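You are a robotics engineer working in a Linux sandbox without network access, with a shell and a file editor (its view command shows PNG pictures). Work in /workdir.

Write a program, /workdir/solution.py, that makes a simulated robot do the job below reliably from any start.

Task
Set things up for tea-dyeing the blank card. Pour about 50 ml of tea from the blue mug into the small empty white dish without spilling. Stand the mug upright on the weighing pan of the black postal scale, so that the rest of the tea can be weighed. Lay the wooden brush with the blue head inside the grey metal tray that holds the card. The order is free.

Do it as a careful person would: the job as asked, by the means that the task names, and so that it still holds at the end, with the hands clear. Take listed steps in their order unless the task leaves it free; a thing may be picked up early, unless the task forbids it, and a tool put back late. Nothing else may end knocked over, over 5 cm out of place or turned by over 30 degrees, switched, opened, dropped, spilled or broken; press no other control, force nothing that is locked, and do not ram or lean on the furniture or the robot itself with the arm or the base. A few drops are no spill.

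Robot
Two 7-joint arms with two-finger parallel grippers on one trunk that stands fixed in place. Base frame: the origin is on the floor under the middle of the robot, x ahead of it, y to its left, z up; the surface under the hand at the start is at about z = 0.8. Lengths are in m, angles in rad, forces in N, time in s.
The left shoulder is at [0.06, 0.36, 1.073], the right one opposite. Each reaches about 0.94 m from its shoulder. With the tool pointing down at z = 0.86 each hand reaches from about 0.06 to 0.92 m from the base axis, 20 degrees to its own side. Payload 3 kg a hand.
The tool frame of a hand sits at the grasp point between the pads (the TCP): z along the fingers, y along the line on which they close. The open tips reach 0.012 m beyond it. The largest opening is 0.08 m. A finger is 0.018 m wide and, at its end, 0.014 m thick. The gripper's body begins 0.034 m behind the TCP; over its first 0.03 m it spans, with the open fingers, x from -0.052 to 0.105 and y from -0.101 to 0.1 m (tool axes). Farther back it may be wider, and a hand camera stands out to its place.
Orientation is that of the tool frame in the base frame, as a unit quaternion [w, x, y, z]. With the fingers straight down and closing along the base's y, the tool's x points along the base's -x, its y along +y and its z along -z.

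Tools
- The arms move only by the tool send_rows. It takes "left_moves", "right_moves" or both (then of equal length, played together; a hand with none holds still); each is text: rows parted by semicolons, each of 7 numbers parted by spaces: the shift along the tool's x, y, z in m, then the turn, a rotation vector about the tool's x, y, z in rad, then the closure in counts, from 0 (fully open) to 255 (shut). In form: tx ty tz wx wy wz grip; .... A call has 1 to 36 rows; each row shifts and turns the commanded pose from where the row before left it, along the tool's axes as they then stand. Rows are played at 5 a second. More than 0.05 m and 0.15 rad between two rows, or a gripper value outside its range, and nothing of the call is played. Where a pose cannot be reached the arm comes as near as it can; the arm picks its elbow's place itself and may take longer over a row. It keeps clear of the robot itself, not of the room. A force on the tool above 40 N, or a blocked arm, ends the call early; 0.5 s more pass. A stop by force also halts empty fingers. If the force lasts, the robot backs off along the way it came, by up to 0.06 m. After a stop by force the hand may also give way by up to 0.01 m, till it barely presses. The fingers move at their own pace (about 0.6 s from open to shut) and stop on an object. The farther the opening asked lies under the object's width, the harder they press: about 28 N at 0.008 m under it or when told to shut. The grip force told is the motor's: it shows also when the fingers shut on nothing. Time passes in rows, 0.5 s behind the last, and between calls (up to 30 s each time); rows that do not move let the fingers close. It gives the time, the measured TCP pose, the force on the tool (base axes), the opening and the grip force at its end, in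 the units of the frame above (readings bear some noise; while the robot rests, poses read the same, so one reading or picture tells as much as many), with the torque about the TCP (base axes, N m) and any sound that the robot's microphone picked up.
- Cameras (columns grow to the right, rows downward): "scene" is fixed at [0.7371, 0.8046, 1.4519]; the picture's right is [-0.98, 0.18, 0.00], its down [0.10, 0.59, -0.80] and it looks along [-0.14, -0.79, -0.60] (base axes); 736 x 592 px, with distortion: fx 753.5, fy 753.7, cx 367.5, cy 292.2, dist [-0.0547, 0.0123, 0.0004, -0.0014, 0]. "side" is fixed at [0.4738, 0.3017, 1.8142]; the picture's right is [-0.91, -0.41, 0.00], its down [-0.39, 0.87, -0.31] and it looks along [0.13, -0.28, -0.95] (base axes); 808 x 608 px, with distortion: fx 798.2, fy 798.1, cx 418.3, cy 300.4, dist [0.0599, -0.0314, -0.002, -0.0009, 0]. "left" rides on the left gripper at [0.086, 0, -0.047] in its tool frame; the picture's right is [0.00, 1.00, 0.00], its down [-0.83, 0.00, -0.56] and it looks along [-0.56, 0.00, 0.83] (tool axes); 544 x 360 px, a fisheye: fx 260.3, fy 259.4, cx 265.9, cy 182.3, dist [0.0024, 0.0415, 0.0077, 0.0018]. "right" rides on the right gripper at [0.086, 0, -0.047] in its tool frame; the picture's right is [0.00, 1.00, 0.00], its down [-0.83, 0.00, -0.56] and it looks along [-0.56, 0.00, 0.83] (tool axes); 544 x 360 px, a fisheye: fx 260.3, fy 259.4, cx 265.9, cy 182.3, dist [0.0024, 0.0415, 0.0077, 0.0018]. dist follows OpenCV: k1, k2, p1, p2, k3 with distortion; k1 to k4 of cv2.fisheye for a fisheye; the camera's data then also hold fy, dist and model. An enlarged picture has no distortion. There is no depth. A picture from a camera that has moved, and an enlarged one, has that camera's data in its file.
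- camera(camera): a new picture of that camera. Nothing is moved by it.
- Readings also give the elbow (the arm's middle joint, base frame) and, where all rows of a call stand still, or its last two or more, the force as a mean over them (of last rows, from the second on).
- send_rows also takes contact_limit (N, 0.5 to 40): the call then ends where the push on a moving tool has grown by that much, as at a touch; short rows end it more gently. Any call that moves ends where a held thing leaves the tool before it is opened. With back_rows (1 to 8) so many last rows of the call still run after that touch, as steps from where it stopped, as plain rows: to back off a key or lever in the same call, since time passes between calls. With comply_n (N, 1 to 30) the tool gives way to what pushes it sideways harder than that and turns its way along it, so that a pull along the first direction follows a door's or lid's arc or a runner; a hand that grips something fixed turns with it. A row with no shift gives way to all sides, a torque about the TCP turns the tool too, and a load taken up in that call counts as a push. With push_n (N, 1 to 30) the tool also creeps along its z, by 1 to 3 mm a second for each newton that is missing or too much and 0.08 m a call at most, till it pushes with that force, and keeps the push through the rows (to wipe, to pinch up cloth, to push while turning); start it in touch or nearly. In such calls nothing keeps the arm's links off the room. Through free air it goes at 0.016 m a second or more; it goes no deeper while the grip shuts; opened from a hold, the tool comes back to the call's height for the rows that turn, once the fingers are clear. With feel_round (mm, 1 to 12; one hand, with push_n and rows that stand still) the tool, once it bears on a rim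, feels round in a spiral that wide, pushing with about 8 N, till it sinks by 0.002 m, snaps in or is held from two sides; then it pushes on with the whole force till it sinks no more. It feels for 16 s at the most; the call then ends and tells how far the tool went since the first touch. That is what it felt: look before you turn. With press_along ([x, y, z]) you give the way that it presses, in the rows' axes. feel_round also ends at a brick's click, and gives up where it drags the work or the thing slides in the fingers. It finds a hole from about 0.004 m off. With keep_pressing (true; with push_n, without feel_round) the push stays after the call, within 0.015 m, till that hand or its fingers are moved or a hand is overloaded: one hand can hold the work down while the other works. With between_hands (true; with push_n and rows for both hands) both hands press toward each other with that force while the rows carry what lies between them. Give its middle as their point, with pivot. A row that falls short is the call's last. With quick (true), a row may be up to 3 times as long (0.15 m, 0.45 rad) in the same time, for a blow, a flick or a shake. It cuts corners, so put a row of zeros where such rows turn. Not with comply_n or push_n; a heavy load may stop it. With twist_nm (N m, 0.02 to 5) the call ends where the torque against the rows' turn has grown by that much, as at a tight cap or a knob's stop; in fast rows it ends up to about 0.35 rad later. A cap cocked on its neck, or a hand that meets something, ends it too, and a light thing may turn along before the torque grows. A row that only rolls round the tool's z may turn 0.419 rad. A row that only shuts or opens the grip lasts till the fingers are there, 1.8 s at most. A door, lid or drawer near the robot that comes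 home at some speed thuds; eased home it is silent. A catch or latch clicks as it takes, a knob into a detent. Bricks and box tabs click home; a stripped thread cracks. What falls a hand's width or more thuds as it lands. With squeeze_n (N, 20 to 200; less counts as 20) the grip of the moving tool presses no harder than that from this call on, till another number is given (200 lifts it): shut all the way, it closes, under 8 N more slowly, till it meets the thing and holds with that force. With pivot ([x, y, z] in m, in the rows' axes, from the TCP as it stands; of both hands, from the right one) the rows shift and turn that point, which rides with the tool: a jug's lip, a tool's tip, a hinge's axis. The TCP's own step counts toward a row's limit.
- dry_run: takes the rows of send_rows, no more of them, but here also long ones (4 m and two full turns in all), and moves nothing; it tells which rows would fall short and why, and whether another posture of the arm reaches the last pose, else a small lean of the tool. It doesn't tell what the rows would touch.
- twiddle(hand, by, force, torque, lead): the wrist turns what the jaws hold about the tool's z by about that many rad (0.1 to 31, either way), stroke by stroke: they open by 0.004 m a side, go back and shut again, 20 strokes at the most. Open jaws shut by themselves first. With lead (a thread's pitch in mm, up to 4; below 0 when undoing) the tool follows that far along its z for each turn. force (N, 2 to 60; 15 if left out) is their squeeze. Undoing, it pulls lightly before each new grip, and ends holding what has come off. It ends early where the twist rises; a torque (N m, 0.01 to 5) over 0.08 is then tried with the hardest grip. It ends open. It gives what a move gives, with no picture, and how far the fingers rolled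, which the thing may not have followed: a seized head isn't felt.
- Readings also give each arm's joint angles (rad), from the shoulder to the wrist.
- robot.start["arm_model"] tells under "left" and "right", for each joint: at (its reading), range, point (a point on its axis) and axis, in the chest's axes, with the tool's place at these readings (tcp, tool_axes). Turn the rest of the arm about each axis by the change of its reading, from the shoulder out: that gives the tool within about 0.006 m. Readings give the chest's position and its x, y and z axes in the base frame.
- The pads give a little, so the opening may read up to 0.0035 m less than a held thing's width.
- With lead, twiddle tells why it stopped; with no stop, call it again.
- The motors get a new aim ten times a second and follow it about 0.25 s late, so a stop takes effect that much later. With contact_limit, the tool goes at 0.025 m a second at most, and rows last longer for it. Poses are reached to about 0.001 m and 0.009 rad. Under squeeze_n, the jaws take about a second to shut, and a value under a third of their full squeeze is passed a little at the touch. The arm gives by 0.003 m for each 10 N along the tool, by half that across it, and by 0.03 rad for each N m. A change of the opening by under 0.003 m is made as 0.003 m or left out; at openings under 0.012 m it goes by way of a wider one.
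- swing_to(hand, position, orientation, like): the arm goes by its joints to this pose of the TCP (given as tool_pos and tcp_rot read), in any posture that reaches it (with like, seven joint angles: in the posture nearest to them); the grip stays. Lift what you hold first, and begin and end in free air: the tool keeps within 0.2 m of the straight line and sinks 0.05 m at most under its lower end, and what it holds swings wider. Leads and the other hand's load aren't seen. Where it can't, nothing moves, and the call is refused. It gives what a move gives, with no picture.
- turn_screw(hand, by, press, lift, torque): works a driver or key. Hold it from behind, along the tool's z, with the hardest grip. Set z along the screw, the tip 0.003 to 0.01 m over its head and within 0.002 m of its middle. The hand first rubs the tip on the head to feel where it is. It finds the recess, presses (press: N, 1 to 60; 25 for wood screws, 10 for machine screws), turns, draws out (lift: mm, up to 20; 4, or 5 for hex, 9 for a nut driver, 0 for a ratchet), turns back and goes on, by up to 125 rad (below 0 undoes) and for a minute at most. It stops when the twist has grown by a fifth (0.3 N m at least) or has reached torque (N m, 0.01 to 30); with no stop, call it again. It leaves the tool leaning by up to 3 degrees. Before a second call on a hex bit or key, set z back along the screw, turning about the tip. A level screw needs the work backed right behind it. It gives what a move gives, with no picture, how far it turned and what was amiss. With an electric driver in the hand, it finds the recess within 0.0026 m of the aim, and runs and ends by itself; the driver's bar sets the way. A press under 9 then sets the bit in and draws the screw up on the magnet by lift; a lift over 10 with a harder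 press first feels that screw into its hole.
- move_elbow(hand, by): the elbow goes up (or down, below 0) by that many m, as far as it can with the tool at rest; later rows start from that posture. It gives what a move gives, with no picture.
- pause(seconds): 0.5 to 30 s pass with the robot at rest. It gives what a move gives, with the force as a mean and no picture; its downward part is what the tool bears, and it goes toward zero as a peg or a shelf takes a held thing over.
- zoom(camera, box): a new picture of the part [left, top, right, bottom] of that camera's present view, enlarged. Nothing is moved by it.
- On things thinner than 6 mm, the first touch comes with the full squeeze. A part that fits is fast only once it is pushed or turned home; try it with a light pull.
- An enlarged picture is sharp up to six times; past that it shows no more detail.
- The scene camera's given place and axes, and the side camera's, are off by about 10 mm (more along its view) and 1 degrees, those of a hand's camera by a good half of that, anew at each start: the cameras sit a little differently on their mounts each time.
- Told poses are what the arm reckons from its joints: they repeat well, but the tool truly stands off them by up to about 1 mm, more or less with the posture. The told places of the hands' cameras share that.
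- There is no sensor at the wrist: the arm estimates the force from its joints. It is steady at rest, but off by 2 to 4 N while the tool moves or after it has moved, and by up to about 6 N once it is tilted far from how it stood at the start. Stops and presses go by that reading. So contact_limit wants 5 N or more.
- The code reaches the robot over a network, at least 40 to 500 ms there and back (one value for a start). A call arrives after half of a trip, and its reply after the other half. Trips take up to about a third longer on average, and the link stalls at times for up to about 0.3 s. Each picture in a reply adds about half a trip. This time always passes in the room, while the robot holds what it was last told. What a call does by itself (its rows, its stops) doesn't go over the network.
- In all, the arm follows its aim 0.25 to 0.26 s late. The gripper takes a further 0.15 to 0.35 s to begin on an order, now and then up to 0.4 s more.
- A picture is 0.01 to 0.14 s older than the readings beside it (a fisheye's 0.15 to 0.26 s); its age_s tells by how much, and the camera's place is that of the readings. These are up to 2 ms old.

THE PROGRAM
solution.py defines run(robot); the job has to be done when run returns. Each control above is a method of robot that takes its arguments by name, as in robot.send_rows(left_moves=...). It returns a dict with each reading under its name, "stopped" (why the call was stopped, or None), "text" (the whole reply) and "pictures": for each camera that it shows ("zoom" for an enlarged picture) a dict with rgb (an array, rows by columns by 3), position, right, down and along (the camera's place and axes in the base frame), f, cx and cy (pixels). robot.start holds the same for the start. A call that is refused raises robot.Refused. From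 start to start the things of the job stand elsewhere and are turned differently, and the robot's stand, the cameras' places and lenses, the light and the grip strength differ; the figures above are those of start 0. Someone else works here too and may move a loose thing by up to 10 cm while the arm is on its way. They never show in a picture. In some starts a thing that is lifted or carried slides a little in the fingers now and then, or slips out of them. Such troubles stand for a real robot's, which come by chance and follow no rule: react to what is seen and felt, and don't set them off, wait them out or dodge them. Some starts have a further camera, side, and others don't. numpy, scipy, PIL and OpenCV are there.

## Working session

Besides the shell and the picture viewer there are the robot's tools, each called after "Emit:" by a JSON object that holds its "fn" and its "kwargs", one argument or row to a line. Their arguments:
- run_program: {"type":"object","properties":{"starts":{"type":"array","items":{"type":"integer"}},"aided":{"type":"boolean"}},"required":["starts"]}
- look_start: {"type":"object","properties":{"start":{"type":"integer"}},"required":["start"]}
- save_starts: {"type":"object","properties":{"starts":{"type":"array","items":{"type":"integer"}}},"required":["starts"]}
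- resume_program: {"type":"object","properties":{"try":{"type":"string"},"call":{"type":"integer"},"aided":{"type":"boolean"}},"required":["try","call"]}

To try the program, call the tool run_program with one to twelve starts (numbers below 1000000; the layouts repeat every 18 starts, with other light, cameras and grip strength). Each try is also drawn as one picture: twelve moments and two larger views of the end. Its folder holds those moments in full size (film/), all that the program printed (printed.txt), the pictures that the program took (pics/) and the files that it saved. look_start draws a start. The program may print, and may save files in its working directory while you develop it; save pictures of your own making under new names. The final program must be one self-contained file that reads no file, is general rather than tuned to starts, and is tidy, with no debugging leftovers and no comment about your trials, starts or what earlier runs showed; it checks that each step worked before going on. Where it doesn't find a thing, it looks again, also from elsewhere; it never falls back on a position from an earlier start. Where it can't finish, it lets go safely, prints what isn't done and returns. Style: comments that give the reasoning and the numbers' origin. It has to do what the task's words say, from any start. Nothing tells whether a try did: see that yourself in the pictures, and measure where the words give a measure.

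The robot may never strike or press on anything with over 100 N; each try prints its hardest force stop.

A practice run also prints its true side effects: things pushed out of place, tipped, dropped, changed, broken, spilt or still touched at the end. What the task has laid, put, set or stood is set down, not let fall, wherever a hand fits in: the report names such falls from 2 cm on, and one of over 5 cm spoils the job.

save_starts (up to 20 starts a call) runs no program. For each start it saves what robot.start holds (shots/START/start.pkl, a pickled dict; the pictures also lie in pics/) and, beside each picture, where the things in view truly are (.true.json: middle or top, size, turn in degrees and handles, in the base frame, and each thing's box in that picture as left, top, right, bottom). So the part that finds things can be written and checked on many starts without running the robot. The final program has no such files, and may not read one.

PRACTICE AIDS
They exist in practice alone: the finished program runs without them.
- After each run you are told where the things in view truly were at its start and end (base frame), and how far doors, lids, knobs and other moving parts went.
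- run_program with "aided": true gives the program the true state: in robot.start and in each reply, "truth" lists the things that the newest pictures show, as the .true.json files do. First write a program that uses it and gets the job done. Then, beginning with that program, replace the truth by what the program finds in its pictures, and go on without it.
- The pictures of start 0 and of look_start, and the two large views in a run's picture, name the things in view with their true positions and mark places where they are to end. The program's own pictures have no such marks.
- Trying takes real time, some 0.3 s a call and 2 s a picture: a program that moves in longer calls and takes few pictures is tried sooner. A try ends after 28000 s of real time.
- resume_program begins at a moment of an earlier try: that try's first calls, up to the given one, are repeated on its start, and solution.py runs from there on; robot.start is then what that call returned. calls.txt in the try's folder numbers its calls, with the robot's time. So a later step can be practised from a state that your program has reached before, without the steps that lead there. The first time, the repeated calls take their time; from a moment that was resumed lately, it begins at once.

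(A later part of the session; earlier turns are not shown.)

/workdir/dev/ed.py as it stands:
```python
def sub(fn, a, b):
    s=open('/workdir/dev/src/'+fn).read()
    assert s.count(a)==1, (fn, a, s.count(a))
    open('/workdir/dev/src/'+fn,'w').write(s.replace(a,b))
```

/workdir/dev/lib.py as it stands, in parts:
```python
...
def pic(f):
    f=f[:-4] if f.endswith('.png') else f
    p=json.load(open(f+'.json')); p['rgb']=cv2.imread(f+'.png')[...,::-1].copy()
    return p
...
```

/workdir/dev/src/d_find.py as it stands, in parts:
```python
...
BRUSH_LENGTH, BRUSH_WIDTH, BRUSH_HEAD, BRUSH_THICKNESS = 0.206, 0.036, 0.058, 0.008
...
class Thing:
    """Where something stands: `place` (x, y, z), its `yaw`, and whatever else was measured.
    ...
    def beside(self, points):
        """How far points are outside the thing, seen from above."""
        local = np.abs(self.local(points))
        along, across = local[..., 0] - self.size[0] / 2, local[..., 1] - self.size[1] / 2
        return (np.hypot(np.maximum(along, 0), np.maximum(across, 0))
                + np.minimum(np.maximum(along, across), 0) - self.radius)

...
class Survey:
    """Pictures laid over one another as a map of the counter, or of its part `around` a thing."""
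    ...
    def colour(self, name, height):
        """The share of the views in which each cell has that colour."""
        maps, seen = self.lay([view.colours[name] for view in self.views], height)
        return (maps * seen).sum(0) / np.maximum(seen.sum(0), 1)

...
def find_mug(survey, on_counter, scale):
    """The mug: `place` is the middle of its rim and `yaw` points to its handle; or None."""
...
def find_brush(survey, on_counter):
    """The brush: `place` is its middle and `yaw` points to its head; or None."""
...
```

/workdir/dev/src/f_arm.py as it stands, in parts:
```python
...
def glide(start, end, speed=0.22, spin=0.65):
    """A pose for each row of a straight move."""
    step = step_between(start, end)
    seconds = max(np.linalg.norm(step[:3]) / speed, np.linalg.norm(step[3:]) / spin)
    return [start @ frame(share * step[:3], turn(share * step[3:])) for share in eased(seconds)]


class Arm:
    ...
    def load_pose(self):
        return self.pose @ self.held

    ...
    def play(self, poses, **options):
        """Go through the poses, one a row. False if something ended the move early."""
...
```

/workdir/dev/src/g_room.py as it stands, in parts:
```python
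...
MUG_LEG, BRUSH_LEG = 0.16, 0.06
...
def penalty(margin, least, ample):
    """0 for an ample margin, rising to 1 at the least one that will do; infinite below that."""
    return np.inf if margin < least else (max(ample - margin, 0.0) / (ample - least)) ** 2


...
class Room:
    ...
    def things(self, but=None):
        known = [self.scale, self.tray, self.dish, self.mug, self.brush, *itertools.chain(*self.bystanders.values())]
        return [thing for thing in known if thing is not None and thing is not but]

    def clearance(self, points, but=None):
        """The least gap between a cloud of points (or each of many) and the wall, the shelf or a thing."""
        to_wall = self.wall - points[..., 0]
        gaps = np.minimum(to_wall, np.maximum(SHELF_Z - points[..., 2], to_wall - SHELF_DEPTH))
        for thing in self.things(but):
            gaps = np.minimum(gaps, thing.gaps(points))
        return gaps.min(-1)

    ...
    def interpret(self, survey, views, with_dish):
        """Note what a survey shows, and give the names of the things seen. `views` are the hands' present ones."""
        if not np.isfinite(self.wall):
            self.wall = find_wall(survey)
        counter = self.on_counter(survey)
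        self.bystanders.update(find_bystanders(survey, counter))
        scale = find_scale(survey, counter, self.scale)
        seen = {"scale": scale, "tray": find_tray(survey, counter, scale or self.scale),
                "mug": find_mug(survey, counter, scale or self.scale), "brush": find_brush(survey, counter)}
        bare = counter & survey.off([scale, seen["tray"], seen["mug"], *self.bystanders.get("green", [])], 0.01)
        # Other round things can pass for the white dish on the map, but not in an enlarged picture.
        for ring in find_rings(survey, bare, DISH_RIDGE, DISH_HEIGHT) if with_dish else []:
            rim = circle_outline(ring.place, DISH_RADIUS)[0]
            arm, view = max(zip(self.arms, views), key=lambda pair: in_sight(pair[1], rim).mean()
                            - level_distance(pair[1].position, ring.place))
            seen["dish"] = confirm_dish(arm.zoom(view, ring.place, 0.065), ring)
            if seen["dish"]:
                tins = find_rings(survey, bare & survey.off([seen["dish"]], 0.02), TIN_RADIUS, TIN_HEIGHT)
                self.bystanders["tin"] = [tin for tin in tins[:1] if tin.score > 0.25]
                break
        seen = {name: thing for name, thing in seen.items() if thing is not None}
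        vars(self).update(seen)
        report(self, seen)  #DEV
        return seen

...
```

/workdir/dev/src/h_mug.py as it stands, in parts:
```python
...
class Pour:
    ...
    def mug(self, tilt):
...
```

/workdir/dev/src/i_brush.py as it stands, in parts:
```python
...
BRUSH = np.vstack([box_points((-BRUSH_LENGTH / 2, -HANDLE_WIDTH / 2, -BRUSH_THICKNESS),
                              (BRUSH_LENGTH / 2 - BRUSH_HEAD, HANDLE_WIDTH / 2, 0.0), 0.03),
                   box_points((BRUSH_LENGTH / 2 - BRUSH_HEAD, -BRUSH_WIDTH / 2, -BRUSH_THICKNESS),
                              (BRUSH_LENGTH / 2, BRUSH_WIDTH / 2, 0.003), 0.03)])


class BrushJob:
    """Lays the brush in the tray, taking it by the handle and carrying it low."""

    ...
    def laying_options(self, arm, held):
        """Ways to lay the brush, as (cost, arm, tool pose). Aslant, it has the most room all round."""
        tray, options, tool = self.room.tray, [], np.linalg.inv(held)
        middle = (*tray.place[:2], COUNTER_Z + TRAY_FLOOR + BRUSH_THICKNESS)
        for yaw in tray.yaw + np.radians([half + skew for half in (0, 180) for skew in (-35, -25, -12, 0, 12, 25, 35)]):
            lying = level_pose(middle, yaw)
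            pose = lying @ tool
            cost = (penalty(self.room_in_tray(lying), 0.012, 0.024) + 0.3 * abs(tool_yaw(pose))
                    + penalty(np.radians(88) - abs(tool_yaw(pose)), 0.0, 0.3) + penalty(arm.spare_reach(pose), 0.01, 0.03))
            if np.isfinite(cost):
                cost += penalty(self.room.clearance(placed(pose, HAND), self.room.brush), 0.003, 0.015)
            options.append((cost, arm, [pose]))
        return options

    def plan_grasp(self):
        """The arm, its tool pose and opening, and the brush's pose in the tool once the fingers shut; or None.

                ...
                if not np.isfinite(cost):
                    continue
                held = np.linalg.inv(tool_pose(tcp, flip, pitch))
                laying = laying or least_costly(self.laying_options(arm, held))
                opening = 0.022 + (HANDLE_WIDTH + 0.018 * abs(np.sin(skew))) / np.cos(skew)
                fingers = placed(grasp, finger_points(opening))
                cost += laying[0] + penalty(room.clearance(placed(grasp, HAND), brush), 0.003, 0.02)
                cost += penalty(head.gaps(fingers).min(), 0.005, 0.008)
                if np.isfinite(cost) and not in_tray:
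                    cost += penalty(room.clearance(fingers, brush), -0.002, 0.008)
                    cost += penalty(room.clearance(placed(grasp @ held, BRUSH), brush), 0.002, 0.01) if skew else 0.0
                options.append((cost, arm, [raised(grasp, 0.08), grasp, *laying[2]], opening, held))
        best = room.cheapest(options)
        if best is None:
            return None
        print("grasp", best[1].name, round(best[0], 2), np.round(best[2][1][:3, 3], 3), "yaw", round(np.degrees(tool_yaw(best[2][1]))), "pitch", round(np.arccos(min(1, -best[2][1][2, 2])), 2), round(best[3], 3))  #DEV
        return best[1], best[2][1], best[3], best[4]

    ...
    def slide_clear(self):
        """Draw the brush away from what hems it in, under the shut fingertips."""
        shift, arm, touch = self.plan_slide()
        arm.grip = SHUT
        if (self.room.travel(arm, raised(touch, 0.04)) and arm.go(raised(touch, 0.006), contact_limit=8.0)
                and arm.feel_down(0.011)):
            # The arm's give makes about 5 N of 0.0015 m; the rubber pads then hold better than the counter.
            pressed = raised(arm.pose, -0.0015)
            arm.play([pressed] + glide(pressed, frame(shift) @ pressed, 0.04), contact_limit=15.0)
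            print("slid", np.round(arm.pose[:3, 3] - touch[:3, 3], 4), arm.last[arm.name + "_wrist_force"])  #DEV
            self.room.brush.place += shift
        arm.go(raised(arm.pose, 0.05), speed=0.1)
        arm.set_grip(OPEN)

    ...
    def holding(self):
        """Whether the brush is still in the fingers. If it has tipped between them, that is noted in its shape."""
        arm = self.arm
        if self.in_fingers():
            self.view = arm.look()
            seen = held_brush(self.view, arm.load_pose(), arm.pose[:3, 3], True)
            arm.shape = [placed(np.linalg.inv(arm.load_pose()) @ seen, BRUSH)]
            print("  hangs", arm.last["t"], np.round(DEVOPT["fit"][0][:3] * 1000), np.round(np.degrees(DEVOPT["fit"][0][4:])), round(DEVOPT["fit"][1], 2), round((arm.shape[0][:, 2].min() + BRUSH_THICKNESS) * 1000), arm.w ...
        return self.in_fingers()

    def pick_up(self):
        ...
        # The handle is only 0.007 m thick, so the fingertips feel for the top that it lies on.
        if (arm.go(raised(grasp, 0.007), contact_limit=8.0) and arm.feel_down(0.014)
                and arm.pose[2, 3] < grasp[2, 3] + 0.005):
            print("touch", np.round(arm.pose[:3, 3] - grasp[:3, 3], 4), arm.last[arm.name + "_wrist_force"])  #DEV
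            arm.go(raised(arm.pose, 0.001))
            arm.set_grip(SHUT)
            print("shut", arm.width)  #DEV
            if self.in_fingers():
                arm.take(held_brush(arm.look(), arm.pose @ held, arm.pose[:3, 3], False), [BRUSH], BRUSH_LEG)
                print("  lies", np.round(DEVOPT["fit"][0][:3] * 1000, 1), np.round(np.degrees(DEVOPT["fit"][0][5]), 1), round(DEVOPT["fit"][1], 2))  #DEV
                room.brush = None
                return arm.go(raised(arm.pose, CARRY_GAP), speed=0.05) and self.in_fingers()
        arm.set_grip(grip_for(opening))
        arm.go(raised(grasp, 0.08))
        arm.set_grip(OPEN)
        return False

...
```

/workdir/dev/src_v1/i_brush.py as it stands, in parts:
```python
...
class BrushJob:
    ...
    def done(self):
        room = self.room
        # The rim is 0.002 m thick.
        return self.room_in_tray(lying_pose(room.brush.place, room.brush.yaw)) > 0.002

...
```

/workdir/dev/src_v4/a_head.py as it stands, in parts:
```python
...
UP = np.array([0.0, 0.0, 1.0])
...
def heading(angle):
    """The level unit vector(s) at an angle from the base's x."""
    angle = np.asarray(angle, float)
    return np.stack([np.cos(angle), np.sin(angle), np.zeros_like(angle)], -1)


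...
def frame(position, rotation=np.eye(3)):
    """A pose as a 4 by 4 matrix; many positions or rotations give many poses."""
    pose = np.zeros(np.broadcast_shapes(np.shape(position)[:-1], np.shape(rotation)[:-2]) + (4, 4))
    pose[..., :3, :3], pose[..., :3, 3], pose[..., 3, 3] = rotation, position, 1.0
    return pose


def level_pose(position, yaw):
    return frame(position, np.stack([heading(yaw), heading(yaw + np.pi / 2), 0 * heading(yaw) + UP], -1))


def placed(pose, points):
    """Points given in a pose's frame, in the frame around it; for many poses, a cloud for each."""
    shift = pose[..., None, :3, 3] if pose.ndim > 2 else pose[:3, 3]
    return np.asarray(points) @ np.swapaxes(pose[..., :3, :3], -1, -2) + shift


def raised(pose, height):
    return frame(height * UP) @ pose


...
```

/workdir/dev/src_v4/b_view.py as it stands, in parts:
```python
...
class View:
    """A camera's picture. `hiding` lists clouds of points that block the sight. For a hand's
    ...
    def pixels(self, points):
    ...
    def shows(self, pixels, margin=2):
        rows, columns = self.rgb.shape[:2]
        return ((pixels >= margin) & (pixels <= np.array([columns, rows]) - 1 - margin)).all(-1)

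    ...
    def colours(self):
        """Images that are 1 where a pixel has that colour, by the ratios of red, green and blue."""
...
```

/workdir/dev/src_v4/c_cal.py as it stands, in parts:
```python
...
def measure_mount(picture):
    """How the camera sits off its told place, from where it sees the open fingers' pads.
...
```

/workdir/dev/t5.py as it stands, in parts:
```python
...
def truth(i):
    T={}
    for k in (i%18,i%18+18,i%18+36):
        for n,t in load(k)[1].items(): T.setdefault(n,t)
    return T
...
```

Emit:
{"fn": "run_program", "kwargs": {
  "starts": [7202,5402]
}}

```text
start 7202: the program ran to its end; ended at 144 s after 92 calls; force stops 1, the hardest at 40 N; side effects: none; picture: runs/035_start7202/film.png
truly, at the start (base frame, m): mug middle [0.824, 0.059, 0.847], turned -66.0 degrees; dye dish middle [0.629, 0.007, 0.815], turned 94.0 degrees; postal scale pan top [0.615, 0.17, 0.818], turned -90.0 degrees; paste brush middle [0.801, -0.206, 0.806], turned -74.0 degrees; dyeing tray top [0.545, -0.185, 0.802], turned 83.0 degrees; spray bottle trigger middle [0.817, -0.369, 0.98], turned to -0.0 degrees (shut 0.0, open 20.0); dyeing tray middle [0.545, -0.185, 0.807], turned 83.0 degrees; blank dyeing card middle [0.545, -0.185, 0.802], turned 86.0 degrees; sponge middle [0.54, -0.4, 0.816]; postal scale tare button middle [0.511, 0.115, 0.819], slid to -0.0 (shut 0.0, open 0.002); postal scale middle [0.597, 0.17, 0.809], turned -90.0 degrees; spray bottle middle [0.817, -0.4, 0.912], turned -90.0 degrees; wax pellet middle [0.579, 0.351, 0.805], turned -39.0 degrees; wax pellet middle [0.601, 0.354, 0.805], turned 29.0 degrees; wax pellet middle [0.581, 0.373, 0.805], turned -56.0 degrees; wax pellet middle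 [0.619, 0.356, 0.805], turned 97.0 degrees
truly, at the end (base frame, m): mug middle [0.824, 0.059, 0.847], turned -66.0 degrees; dye dish middle [0.629, 0.007, 0.815], turned 94.0 degrees; postal scale pan top [0.615, 0.17, 0.818], turned -90.0 degrees; paste brush middle [0.732, -0.204, 0.806], turned -61.0 degrees; dyeing tray top [0.545, -0.185, 0.802], turned 83.0 degrees; spray bottle trigger middle [0.817, -0.369, 0.98], turned to -0.0 degrees (shut 0.0, open 20.0); dyeing tray middle [0.545, -0.185, 0.807], turned 83.0 degrees; blank dyeing card middle [0.545, -0.185, 0.802], turned 86.0 degrees; spray bottle middle [0.817, -0.4, 0.912], turned -90.0 degrees; sponge middle [0.54, -0.4, 0.816]; bee seal die middle [0.5, 0.46, 0.844], turned -90.0 degrees; stone tile middle [0.51, 0.57, 0.804], turned -90.0 degrees; wax pellet middle [0.584, 0.407, 0.805], turned -90.0 degrees; wax pellet middle [0.597, 0.404, 0.805], turned -22.0 degrees; wax pellet tray middle [0.6, 0.38, 0.806], turned -90.0 degrees; wax pellet middle [0.622, 0.405, 0.805], turned 46.0 degrees
truly, parts that move: spray bottle trigger turns from 0 (shut) to 20 (open) degrees: -0 at the start, -0 to -0 on the way, -0 at the end; postal scale tare button slides from 0 (shut) to 2 (open) mm: -0 at the start, -0 to -0 on the way, -0 at the end; right supply cupboard door turns from 0 (shut) to 108 (open) degrees: 0 at the start, 0 to 0 on the way, 0 at the end

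start 5402: the program ran to its end; ended at 151 s after 92 calls; force stops 1, the hardest at 40 N; side effects: none; picture: runs/035_start5402/film.png
truly, at the start (base frame, m): mug middle [0.824, 0.06, 0.847], turned -66.0 degrees; dye dish middle [0.629, 0.007, 0.815], turned 94.0 degrees; postal scale pan top [0.615, 0.17, 0.818], turned -90.0 degrees; paste brush middle [0.801, -0.206, 0.806], turned -74.0 degrees; dyeing tray top [0.545, -0.185, 0.802], turned 83.0 degrees; spray bottle trigger middle [0.817, -0.369, 0.98], turned to -0.0 degrees (shut 0.0, open 20.0); postal scale tare button middle [0.511, 0.115, 0.819], slid to -0.0 (shut 0.0, open 0.002); postal scale middle [0.597, 0.17, 0.809], turned -90.0 degrees; wax pellet middle [0.579, 0.351, 0.805], turned -39.0 degrees; bee seal die middle [0.5, 0.46, 0.844], turned -90.0 degrees; wax pellet middle [0.601, 0.354, 0.805], turned 29.0 degrees; wax pellet middle [0.581, 0.373, 0.805], turned -56.0 degrees; wax pellet middle [0.599, 0.374, 0.805], turned 12.0 degrees; wax pellet middle [0.619, 0.356, 0.805], turned 97.0 degrees; wax pellet middle [0.583, 0.392, 0.805], turned -73.0 degrees; sponge middle [0.54, -0.4, 0.816]
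truly, at the end (base frame, m): mug middle [0.824, 0.06, 0.847], turned -66.0 degrees; dye dish middle [0.629, 0.007, 0.815], turned 94.0 degrees; postal scale pan top [0.615, 0.17, 0.818], turned -90.0 degrees; paste brush middle [0.699, -0.208, 0.806], turned -86.0 degrees; dyeing tray top [0.545, -0.185, 0.802], turned 83.0 degrees; spray bottle trigger middle [0.817, -0.369, 0.98], turned to -0.0 degrees (shut 0.0, open 20.0); dyeing tray middle [0.545, -0.185, 0.807], turned 83.0 degrees; blank dyeing card middle [0.545, -0.185, 0.802], turned 86.0 degrees; spray bottle middle [0.817, -0.4, 0.912], turned -90.0 degrees; sponge middle [0.54, -0.4, 0.816]; bee seal die middle [0.5, 0.46, 0.844], turned -90.0 degrees; stone tile middle [0.51, 0.57, 0.804], turned -90.0 degrees; wax pellet tray middle [0.6, 0.38, 0.806], turned -90.0 degrees; wax warmer switch middle [0.639, 0.51, 0.822], turned to 8.0 degrees (shut 8.0, open -8.0); postal scale tare button middle [0.511, 0.115, 0.819], slid to -0.0 (shut 0.0, open 0.002); right supply cupboard door middle [0.437, -0.198, 0.64], turned to 0.0 degrees (shut 0.0, open 108.0)
truly, parts that move: spray bottle trigger turns from 0 (shut) to 20 (open) degrees: -0 at the start, -0 to -0 on the way, -0 at the end; postal scale tare button slides from 0 (shut) to 2 (open) mm: -0 at the start, -0 to -0 on the way, -0 at the end; right supply cupboard door turns from 0 (shut) to 108 (open) degrees: 0 at the start, 0 to 0 on the way, 0 at the end; wax warmer switch turns from 8 (shut) to -8 (open) degrees: 8 at the start, 8 to 8 on the way, 8 at the end
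```

```bash
cd /workdir/runs; grep -h -E "DRAG" 035_start7202/log.txt; echo; grep -h DRAG 035_start5402/log.txt
```

```text
DRAG plain 0.1 [-0.03  0.    0.  ] [-0.0095  0.0002  0.    ] 1 [-0.5, -2.4, 1.9] 0.8225 0.8207
DRAG deep 0.1 [-0.03  0.    0.  ] [-0.0207 -0.0002  0.    ] 8 [3.0, -1.4, 5.4] 0.8226 0.8216
DRAG push 0.1 [-0.03  0.    0.  ] [-0.0224  0.0003  0.    ] 7 [3.5, -1.4, 7.0] 0.8226 0.8218
DRAG push 0.3 [0.03 0.   0.  ] [0.0097 0.0004 0.    ] -1 [-1.5, -1.4, 0.9] 0.8239 0.8241
DRAG push 0.0 [0.03 0.   0.  ] [ 0.0201 -0.0004  0.    ] 1 [-4.2, -1.1, 5.9] 0.8219 0.8217
DRAG hook 0.1 [-0.03  0.    0.  ] [-0.0239  0.0002  0.    ] -2 [-0.3, -1.1, 2.1] 0.82 0.8223
DRAG hook 0.3 [-0.03  0.    0.  ] [-0.0215 -0.0006  0.    ] -1 [3.1, -1.7, 4.9] 0.8208 0.8235

DRAG plain 0.1 [-0.03  0.    0.  ] [-0.0199  0.0002  0.    ] 2 [3.0, -0.5, 2.3] 0.8233 0.8225
DRAG deep 0.1 [-0.03  0.    0.  ] [-0.0204  0.0001  0.    ] 5 [4.4, -1.7, 4.8] 0.8232 0.8223
DRAG push 0.1 [0.03 0.   0.  ] [ 0.0035 -0.0002  0.    ] 0 [-0.9, -1.1, 1.6] 0.8233 0.8236
DRAG push 0.3 [0.03 0.   0.  ] [0.007  0.0001 0.    ] -1 [-1.2, 0.4, 0.2] 0.8246 0.8196
DRAG push 0.0 [-0.03  0.    0.  ] [-0.0213 -0.0004  0.    ] -4 [4.9, -2.1, 6.8] 0.8227 0.8225
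DRAG hook 0.1 [-0.03  0.    0.  ] [-0.0238 -0.0019  0.    ] -7 [1.6, 0.7, 0.3] 0.8135 0.8146
DRAG hook 0.3 [-0.03  0.    0.  ] [-0.0262  0.001   0.    ] -7 [1.1, -0.8, 1.3] 0.8148 0.8161
```

```bash
cd /workdir/dev && python3 - <<'E'
from ed import sub
sub('i_brush.py','''            # The arm's give makes about 5 N of 0.0015 m; the rubber pads then hold better than the counter.
            pressed = raised(arm.pose, -0.0015)
            arm.play([pressed] + glide(pressed, frame(shift) @ pressed, 0.04), contact_limit=15.0)
''','''            # The arm's give makes 5 to 10 N of 0.0035 m; the rubber pads then hold better than the counter.
            pressed = raised(arm.pose, -0.0035)
            arm.play([pressed, pressed] + glide(pressed, frame(shift) @ pressed, 0.04), contact_limit=22.0)
''')
sub('i_brush.py','''                              (BRUSH_LENGTH / 2, BRUSH_WIDTH / 2, 0.003), 0.03)])
''','''                              (BRUSH_LENGTH / 2, BRUSH_WIDTH / 2, 0.003), 0.03)])
# The brush can tip between the pads, and a low end would drag the tray along by its rim. So it is
# carried as if it hung 0.009 m lower than it does.
SAGGING_BRUSH = BRUSH - 0.009 * UP
''')
sub('i_brush.py','''arm.shape = [placed(np.linalg.inv(arm.load_pose()) @ seen, BRUSH)]''','''arm.shape = [placed(np.linalg.inv(arm.load_pose()) @ seen, BRUSH), SAGGING_BRUSH]''')
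sub('i_brush.py','''False), [BRUSH], BRUSH_LEG)''','''False), [SAGGING_BRUSH], BRUSH_LEG)''')
sub('i_brush.py','''                if np.isfinite(cost) and not in_tray:
                    cost += penalty(room.clearance(fingers, brush), -0.002, 0.008)
                    cost += penalty(room.clearance(placed(grasp @ held, BRUSH), brush), 0.002, 0.01) if skew else 0.0
''','''                if np.isfinite(cost):
                    # A brush that has slipped may lie across the tray's rim; the fingers go to either side of that.
                    inside = -0.006 - room.tray.beside(fingers).max()
                    cost += penalty(max(room.clearance(fingers, brush), inside), -0.002, 0.008)
                    if skew and not in_tray:
                        cost += penalty(room.clearance(placed(grasp @ held, BRUSH), brush), 0.002, 0.01)
''')
sub('g_room.py','''        return [thing for thing in known if thing is not None and thing is not but]
''','''        if self.mug is not None and self.mug is not but:
            known.append(Thing(self.mug.place + 0.06 * heading(self.mug.yaw), radius=0.02))     # its handle
        return [thing for thing in known if thing is not None and thing is not but]
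''')
E
cd ../runs/033_start7200; head -12 log.txt | cut -c1-220; grep -n "again brush\|wall" log.txt | cut -c1-200; ls pics | grep -E "left|right" | grep png | tr '\n' ' '; echo; grep -n -B3 -A6 "shows wood 24 0.58" ../033_start7208/log.txt | cut -c1-200
```

```text
dish [0.574 0.078 0.83 ] 0.69 0.47 1.0
wall 0.930 scale (0.656 0.268 1) tray (0.628 -0.088 3) dish (0.574 0.078 0) mug (0.840 0.118 168) brush None ['purple(0.875 -0.305 0)', 'green(0.590 -0.299 0)', 'red(0.698 0.624 0)', 'tin(0.894 0.354 0)']
dish [0.578 0.066 0.83 ] 0.58 0.24 1.0
dish [0.577 0.064 0.83 ] 0.84 0.23 1.0
pinch left 0.62 [0.83  0.081 0.879] [ 0.19 -0.05 -0.98] True
again mug (array([0.8382, 0.1193, 0.895 ]), 172, 0.92)
rim [0.837  0.1201 0.8939] 0.79
level 0.0403 0.064
volume 178.3 poured 0.0
pinch left 0.24 [0.83  0.082 0.879] [ 0.2  -0.03 -0.98] True
mugfit [-0.9  1.4  1.2] [0.4 0.1] 47 0.91
mugfit [-0.5  1.7  0.4] [ 0.2 -0.2] 46 0.83
2:wall 0.930 scale (0.656 0.268 1) tray (0.628 -0.088 3) dish (0.574 0.078 0) mug (0.840 0.118 168) brush None ['purple(0.875 -0.305 0)', 'green(0.590 -0.299 0)', 'red(0.698 0.624 0)', 'tin(0.894 0.35
59:wall 0.930 scale (0.656 0.268 0) tray (0.628 -0.086 3) dish None mug (0.671 0.270 160) brush None ['purple(0.873 -0.304 0)', 'green(0.590 -0.298 0)', 'red(0.700 0.623 0)', 'tin(0.894 0.354 0)']
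60:wall 0.930 scale (0.656 0.268 0) tray (0.628 -0.088 3) dish None mug (0.675 0.270 160) brush (0.862 -0.073 68) ['purple(0.875 -0.306 0)', 'green(0.592 -0.300 0)', 'red(0.570 0.642 0)', 'tin(0.894 0
61:again brush (array([ 0.8614, -0.0738,  0.808 ]), 65, 1.84)
65:again brush (array([ 0.8491, -0.0833,  0.808 ]), 66, 1.85)
74:again brush (array([ 0.8492, -0.0843,  0.808 ]), 66, 1.83)
89:wall 0.930 scale (0.656 0.266 -1) tray (0.628 -0.086 3) dish None mug (0.674 0.270 160) brush (0.629 -0.087 -21) ['purple(0.874 -0.304 0)', 'green(0.590 -0.299 0)', 'red(0.701 0.624 0)', 'tin(0.894
000_left.png 000_right.png 003_left.png 004_right.png 014_left.png 018_left.png 021_left.png 024_left.png 028_left.png 037_left.png 042_left.png 044_left.png 048_left.png 051_left.png 054_left.png 058_left.png 062_left.png 066_left.png 068_left.png 077_left.png 081_left.png 084_left.png 090_left.png 091_right.png 095_left.png 096_right.png 101_right.png 113_right.png 117_right.png 132_right.png 136_right.png 147_right.png 156_right.png 160_left.png 161_right.png 
54-lay [ 0.6771 -0.1733  0.8394] 0.0 [1.4, 0.0, -0.9]
55-again brush (array([ 0.6253, -0.201 ,  0.808 ]), 172, 1.87)
56-grasp right 0.36 [ 0.64  -0.203  0.812] yaw -8 pitch 0.0 0.042
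57:shows wood 24 0.58
58-again brush (array([ 0.7082, -0.2275,  0.808 ]), 172, 1.81)
59-again brush (array([ 0.7058, -0.2275,  0.808 ]), 172, 1.88)
60-grasp right 0.55 [ 0.681 -0.224  0.814] yaw -8 pitch 0.2 0.042
61-shows wood 24 1.0
62-shows blue 24 1.0
63-stopped right 109.3 stopped in row 8 (right hand): the force on the tool changed by as much as was asked; the commanded pose now lies on the row's line, as far along as t [ 0.6813 -0.2237  0.8138] 
```

```bash
cd /workdir/dev && cat > t22.py <<'E'
from lib import *
ims=[]
for n in ('000_right','004_right','091_right','096_right','101_right','003_left'):
    v=View(pic('/workdir/runs/033_start7200/pics/'+n))
    b=np.clip(v.balanced,0,255).astype(np.uint8)[...,::-1].copy()
    m=b.copy(); m[v.colours['wood']>0]=(0,0,255); m[v.colours['blue']>0]=(0,255,0)
    ims.append(np.vstack([b,m]))
    pose=level_pose((0.863,-0.074,0.808),np.radians(66))
    lg=np.log(v.balanced+8)
    for name,xs in (('wood',np.linspace(-0.08,0.03,5)),('blue',np.linspace(0.055,0.095,3))):
        px=v.pixels(placed(pose,np.c_[xs,0*xs,0*xs]))
        out=[]
        for p in px:
            if v.shows(p,5):
                x,y=np.rint(p).astype(int); w=lg[y-4:y+5,x-4:x+5].reshape(-1,3)
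                d=w[:,0]-w[:,2]; k=d.argmax() if name=='wood' else d.argmin()
                out.append('(rb %.2f rg %.2f gb %.2f L%.0f)'%(d[k],w[k,0]-w[k,1],w[k,1]-w[k,2],np.exp(w[k].mean())))
        P(n,name,*out)
cv2.imwrite('m.png',np.vstack([np.hstack(ims[:3]),np.hstack(ims[3:])]))
E
python3 t22.py
```

```text
000_right wood (rb 0.70 rg 0.31 gb 0.39 L90) (rb 0.64 rg 0.27 gb 0.37 L129) (rb 0.63 rg 0.26 gb 0.37 L138) (rb 0.67 rg 0.28 gb 0.39 L136) (rb 0.70 rg 0.28 gb 0.42 L135)
000_right blue (rb -0.82 rg -0.30 gb -0.52 L93) (rb -0.81 rg -0.29 gb -0.53 L81) (rb -0.78 rg -0.28 gb -0.49 L72)
004_right wood (rb 0.66 rg 0.28 gb 0.39 L102) (rb 0.63 rg 0.27 gb 0.37 L129) (rb 0.63 rg 0.26 gb 0.37 L129) (rb 0.64 rg 0.26 gb 0.38 L136) (rb 0.70 rg 0.28 gb 0.42 L130)
004_right blue (rb -0.78 rg -0.28 gb -0.50 L95) (rb -0.79 rg -0.28 gb -0.51 L91) (rb -0.77 rg -0.27 gb -0.50 L84)
091_right wood (rb 0.68 rg 0.28 gb 0.40 L102) (rb 0.63 rg 0.26 gb 0.37 L136) (rb 0.62 rg 0.26 gb 0.36 L140) (rb 0.62 rg 0.25 gb 0.37 L148) (rb 0.68 rg 0.26 gb 0.41 L139)
091_right blue (rb -0.82 rg -0.31 gb -0.52 L100) (rb -0.84 rg -0.32 gb -0.52 L83) (rb -0.82 rg -0.29 gb -0.52 L82)
096_right wood (rb 0.81 rg 0.32 gb 0.49 L87) (rb 0.68 rg 0.28 gb 0.40 L135) (rb 0.65 rg 0.26 gb 0.39 L145) (rb 0.67 rg 0.27 gb 0.40 L144) (rb 0.71 rg 0.28 gb 0.43 L142)
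096_right blue (rb -0.67 rg -0.22 gb -0.45 L103) (rb -0.67 rg -0.22 gb -0.45 L103) (rb -0.04 rg -0.04 gb -0.00 L23)
101_right wood (rb 0.98 rg 0.40 gb 0.57 L39) (rb 0.92 rg 0.36 gb 0.56 L42) (rb 0.90 rg 0.35 gb 0.55 L52) (rb 0.91 rg 0.35 gb 0.56 L65) (rb 0.91 rg 0.35 gb 0.55 L61)
101_right blue (rb -0.88 rg -0.29 gb -0.59 L46) (rb -0.83 rg -0.30 gb -0.53 L60) (rb -0.80 rg -0.27 gb -0.52 L67)
003_left wood (rb 0.57 rg 0.25 gb 0.32 L109) (rb 0.59 rg 0.25 gb 0.34 L113) (rb 0.58 rg 0.25 gb 0.33 L110) (rb 0.60 rg 0.25 gb 0.35 L123) (rb 0.65 rg 0.27 gb 0.38 L119)
003_left blue (rb -0.68 rg -0.22 gb -0.46 L90) (rb -0.84 rg -0.32 gb -0.53 L72) (rb -0.83 rg -0.31 gb -0.52 L74)
```

View /workdir/dev/m.png

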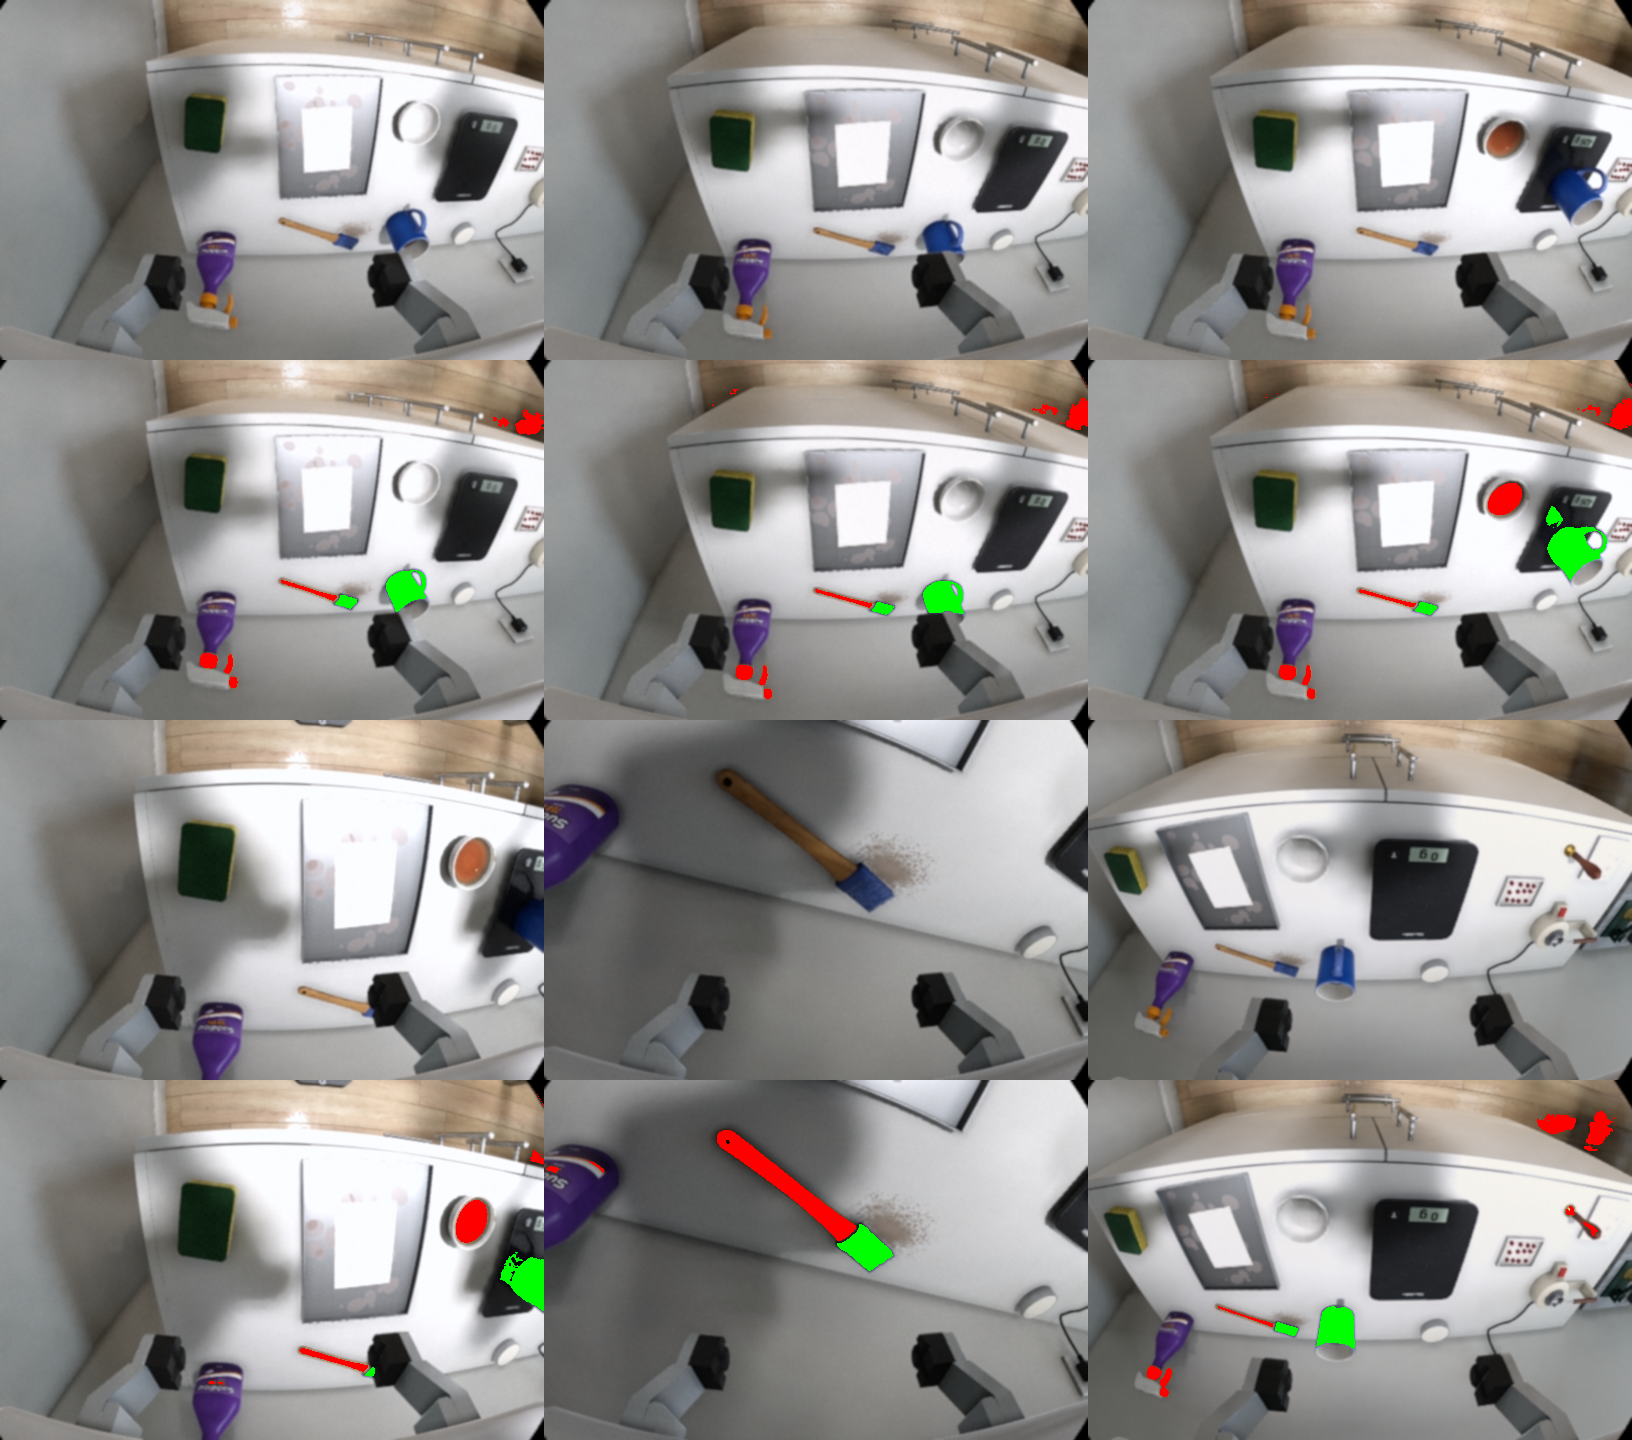

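```bash
cd /workdir/dev && cat t5.py | head -30; cat t6.py | head -30; cat > t23.py <<'E'
from lib import *
d='/workdir/runs/033_start7200/pics/'
M={h:measure_mount(pic(d+'000_'+h)) for h in ('left','right')}
P(M)
V=[View(pic(d+n),(),M[n[4:]][0],0.08) for n in ('003_left','004_right','000_left','000_right')]
ims=[]
for vs in [[v] for v in V]+[V[:2],V]:
    s=Survey(vs); cells=(s.cells[...,0]<0.934)&(s.cells[...,0]>0.48)
    b=find_brush(s,cells); P(len(vs), b and (b.place,round(np.degrees(b.yaw)),b.score))
    w,bl=s.colour('wood',0.006),s.colour('blue',0.006)
    ims.append(cv2.resize((np.dstack([bl,0*w,w])*255).astype(np.uint8)[230:330,200:350],None,fx=3,fy=3,interpolation=cv2.INTER_NEAREST))
cv2.imwrite('m.png',np.vstack([np.hstack(ims[:3]),np.hstack(ims[3:])]))
E
python3 t23.py
```

```text
from common import *
import numpy as np
def truth(i):
    T={}
    for k in (i%18,i%18+18,i%18+36):
        for n,t in load(k)[1].items(): T.setdefault(n,t)
    return T
if __name__=='__main__':
  names=set()
  for i in range(18):
    T=truth(i); names|=set(T)
    def f(n):
        if n not in T: return n[:5]+' -'
        t=T[n]; return '%s %.3f %6.3f %4.0f'%(n.split()[-1][:5],*t['centre'][:2],t.get('yaw',0))
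    print('%2d'%i,*[f(n) for n in ('mug','dye dish','postal scale','dyeing tray','paste brush','spray bottle','sponge')],sep='|')
  print(names)
from lib import *
import builtins,time; P=builtins.print
from t5 import truth
def views(R):
    V={}
    for h in ('left','right'):
        fs=sorted(glob.glob(R+'/pics/*%s.png'%h))[:2]
        ps=[pic(f) for f in fs]; ms=[measure_mount(p) for p in ps]; m=max(ms,key=lambda x:x[1])[0]
        V[h]=[View(p,(),m,0.08) for p in ps]
    return [V['left'][1],V['right'][1],V['left'][0],V['right'][0]]
def allviews():
    C=pickle.load(open('views.pkl','rb')) if os.path.exists('views.pkl') else {}
    for R in sorted(glob.glob('/workdir/runs/0*')):
        n=int(R.split('/')[-1][:3]); st=int(R.split('start')[1])
        if n<14 or 16<=n<=22 or n in SKIP: continue
        if R not in C: C[R]=[{k:x for k,x in v.__dict__.items() if k!='rgb'} for v in views(R)]
    pickle.dump(C,open('views.pkl','wb'))
    for R,ds in C.items():
        vs=[]
        for d in ds:
            v=View.__new__(View); v.__dict__.update(d); v.rgb=np.asarray(v.picture['rgb'],np.float32); vs.append(v)
        yield int(R.split('start')[1]),vs
SKIP=[]
if __name__=='__main__':
  for st,vs in allviews():
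    T=truth(st); S=Survey(vs); wall=find_wall(S); on=(S.cells[...,0]<wall+0.004)&(S.cells[...,0]>wall-0.45)
    sc=find_scale(S,on); tr=find_tray(S,on,sc); mug=find_mug(S,on,sc)
    ds=find_dishes(S,on,[sc,tr,mug])
    out=[st,'wall %.3f'%wall]+[(np.round((d.place-T['dye dish']['centre'])[:2]*1000),round(float(d.score),2)) for d in ds]
    score=S.match(S.edges(0.022),circle_outline(np.zeros(3),0.035)); al=on&S.off([sc,tr,mug,ds[0]],0.01)
{'left': (array([-0.0125, -0.0068, -0.0035, -0.0026, -0.0041, -0.0043]), np.float64(1.0)), 'right': (array([-0.0049,  0.0027, -0.0042, -0.0021,  0.0001,  0.0012]), np.float64(0.9833333333333333))}
1 (array([ 0.8509, -0.0776,  0.808 ]), 65, np.float64(1.6249420915908237))
1 (array([ 0.8667, -0.074 ,  0.808 ]), 65, np.float64(1.7540699952708838))
1 (array([ 0.8518, -0.0779,  0.808 ]), 65, np.float64(1.6637440205103244))
1 (array([ 0.8662, -0.0739,  0.808 ]), 65, np.float64(1.753592163890005))
2 None
4 None
```

View /workdir/dev/m.png

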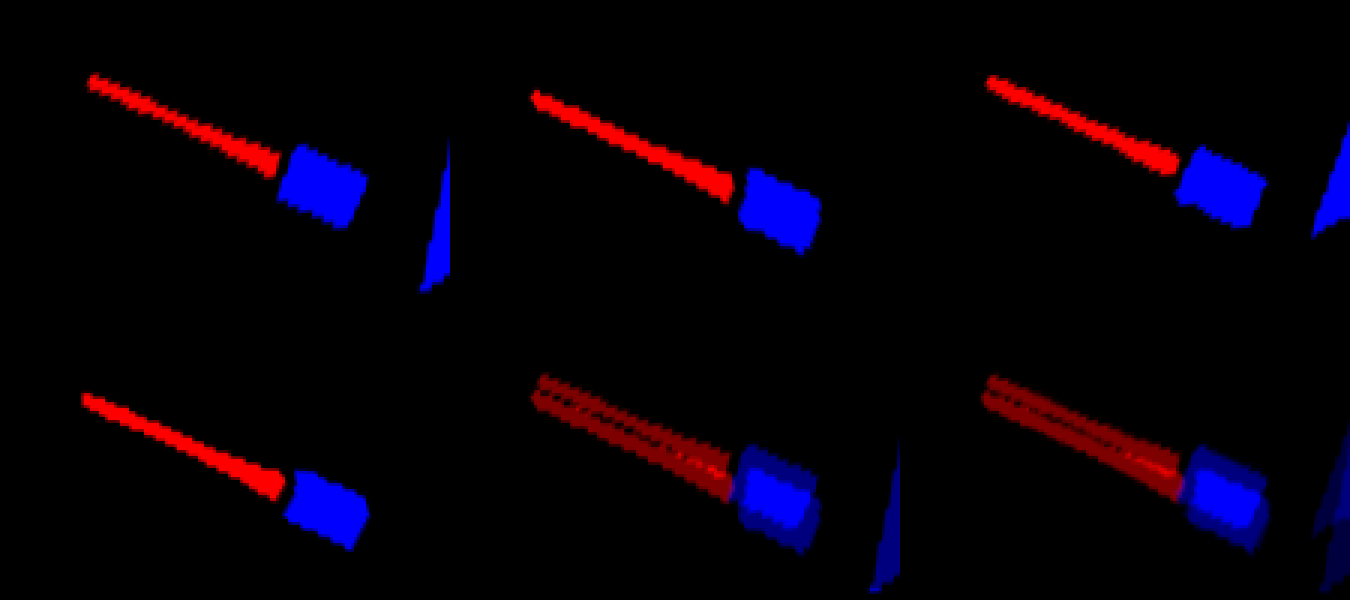

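```bash
cd /workdir/dev && python3 - <<'E'
from ed import sub
sub('g_room.py','''                "mug": find_mug(survey, counter, scale or self.scale), "brush": find_brush(survey, counter)}
''','''                "mug": find_mug(survey, counter, scale or self.scale), "brush": find_brush(survey, counter)}
        # The two cameras may disagree by more than the width of the brush's handle.
        for view in views:
            seen["brush"] = seen["brush"] or find_brush(Survey([view]), counter)
''')
E
cat > t24.py <<'E'
from lib import *
from t5 import truth
res=[]; done=set()
for R in sorted(glob.glob('/workdir/runs/0*'))+sorted(glob.glob('/workdir/shots/*')):
    st=int(R.split('start')[1]) if 'start' in R else int(R.split('/')[-1])
    if st in done: continue
    fs=glob.glob(R+'/pics/000_right.png') or glob.glob(R+'/pics/*right.png')
    if not fs: continue
    done.add(st)
    v=View(pic(fs[0])); T=truth(st)['paste brush']
    pose=level_pose((*T['centre'][:2],0.808),np.radians(T['yaw'])); lg=np.log(v.balanced+8)
    def peak(xs,sg):
        out=[]
        for p in v.pixels(placed(pose,np.c_[xs,0*xs,0*xs])):
            if v.shows(p,12):
                x,y=np.rint(p).astype(int); w=lg[y-10:y+11,x-10:x+11].reshape(-1,3); d=sg*(w[:,0]-w[:,2]); k=np.argsort(-d)[:25]
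                out.append([(w[k,0]-w[k,2]).mean(),(w[k,0]-w[k,1]).mean(),(w[k,1]-w[k,2]).mean(),np.exp(w[k].mean())])
        return np.median(out,0) if len(out)>1 else None
    a,b=peak(np.linspace(-0.08,0.02,6),1),peak(np.linspace(0.06,0.09,3),-1)
    if a is not None and b is not None: res.append((st,*a,*b))
res=np.array(res); P(len(res))
P(np.round(res[np.argsort(res[:,1])][:12],2)); P(np.round(res[np.argsort(-res[:,5])][:8],2)); P(np.round(np.median(res,0),2))
E
python3 t24.py
```

```text
107
[[7204.      0.63    0.26    0.37  143.9    -1.05   -0.42   -0.63   70.99]
 [7200.      0.64    0.27    0.37  135.05   -0.79   -0.28   -0.51   85.46]
 [3612.      0.64    0.26    0.38  141.95   -0.94   -0.36   -0.58   79.88]
 [  40.      0.65    0.27    0.37  142.05   -1.05   -0.4    -0.65   67.47]
 [  27.      0.66    0.27    0.4   140.94   -0.86   -0.32   -0.54   92.38]
 [  16.      0.67    0.27    0.4   126.56   -0.87   -0.33   -0.54   85.86]
 [  42.      0.67    0.28    0.39  122.25   -0.93   -0.33   -0.6    59.86]
 [  29.      0.67    0.28    0.38  100.43   -0.86   -0.31   -0.55   77.82]
 [   1.      0.67    0.27    0.39  139.12   -0.96   -0.35   -0.6    72.45]
 [3609.      0.68    0.28    0.4   138.04   -0.78   -0.27   -0.5   100.65]
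 [  22.      0.68    0.26    0.42  168.72   -0.89   -0.33   -0.56   87.14]
 [  18.      0.68    0.28    0.41  125.69   -0.87   -0.32   -0.55   75.38]]
[[  10.      0.87    0.35    0.52   65.28   -0.56   -0.16   -0.4    90.68]
 [  46.      0.72    0.28    0.43  131.73   -0.59   -0.18   -0.41  106.28]
 [5407.      0.83    0.32    0.51  102.82   -0.59   -0.18   -0.41   86.09]
 [  32.      0.7     0.27    0.42  129.79   -0.64   -0.21   -0.43  108.1 ]
 [  50.      0.72    0.29    0.43  126.69   -0.65   -0.2    -0.45   94.68]
 [  11.      0.79    0.31    0.49  102.11   -0.68   -0.22   -0.46   89.98]
 [  25.      0.85    0.32    0.54   69.07   -0.69   -0.24   -0.45   55.31]
 [3614.      0.74    0.28    0.46   93.83   -0.69   -0.24   -0.45   79.03]]
[ 53.     0.76   0.3    0.46 112.71  -0.86  -0.31  -0.55  68.5 ]
```

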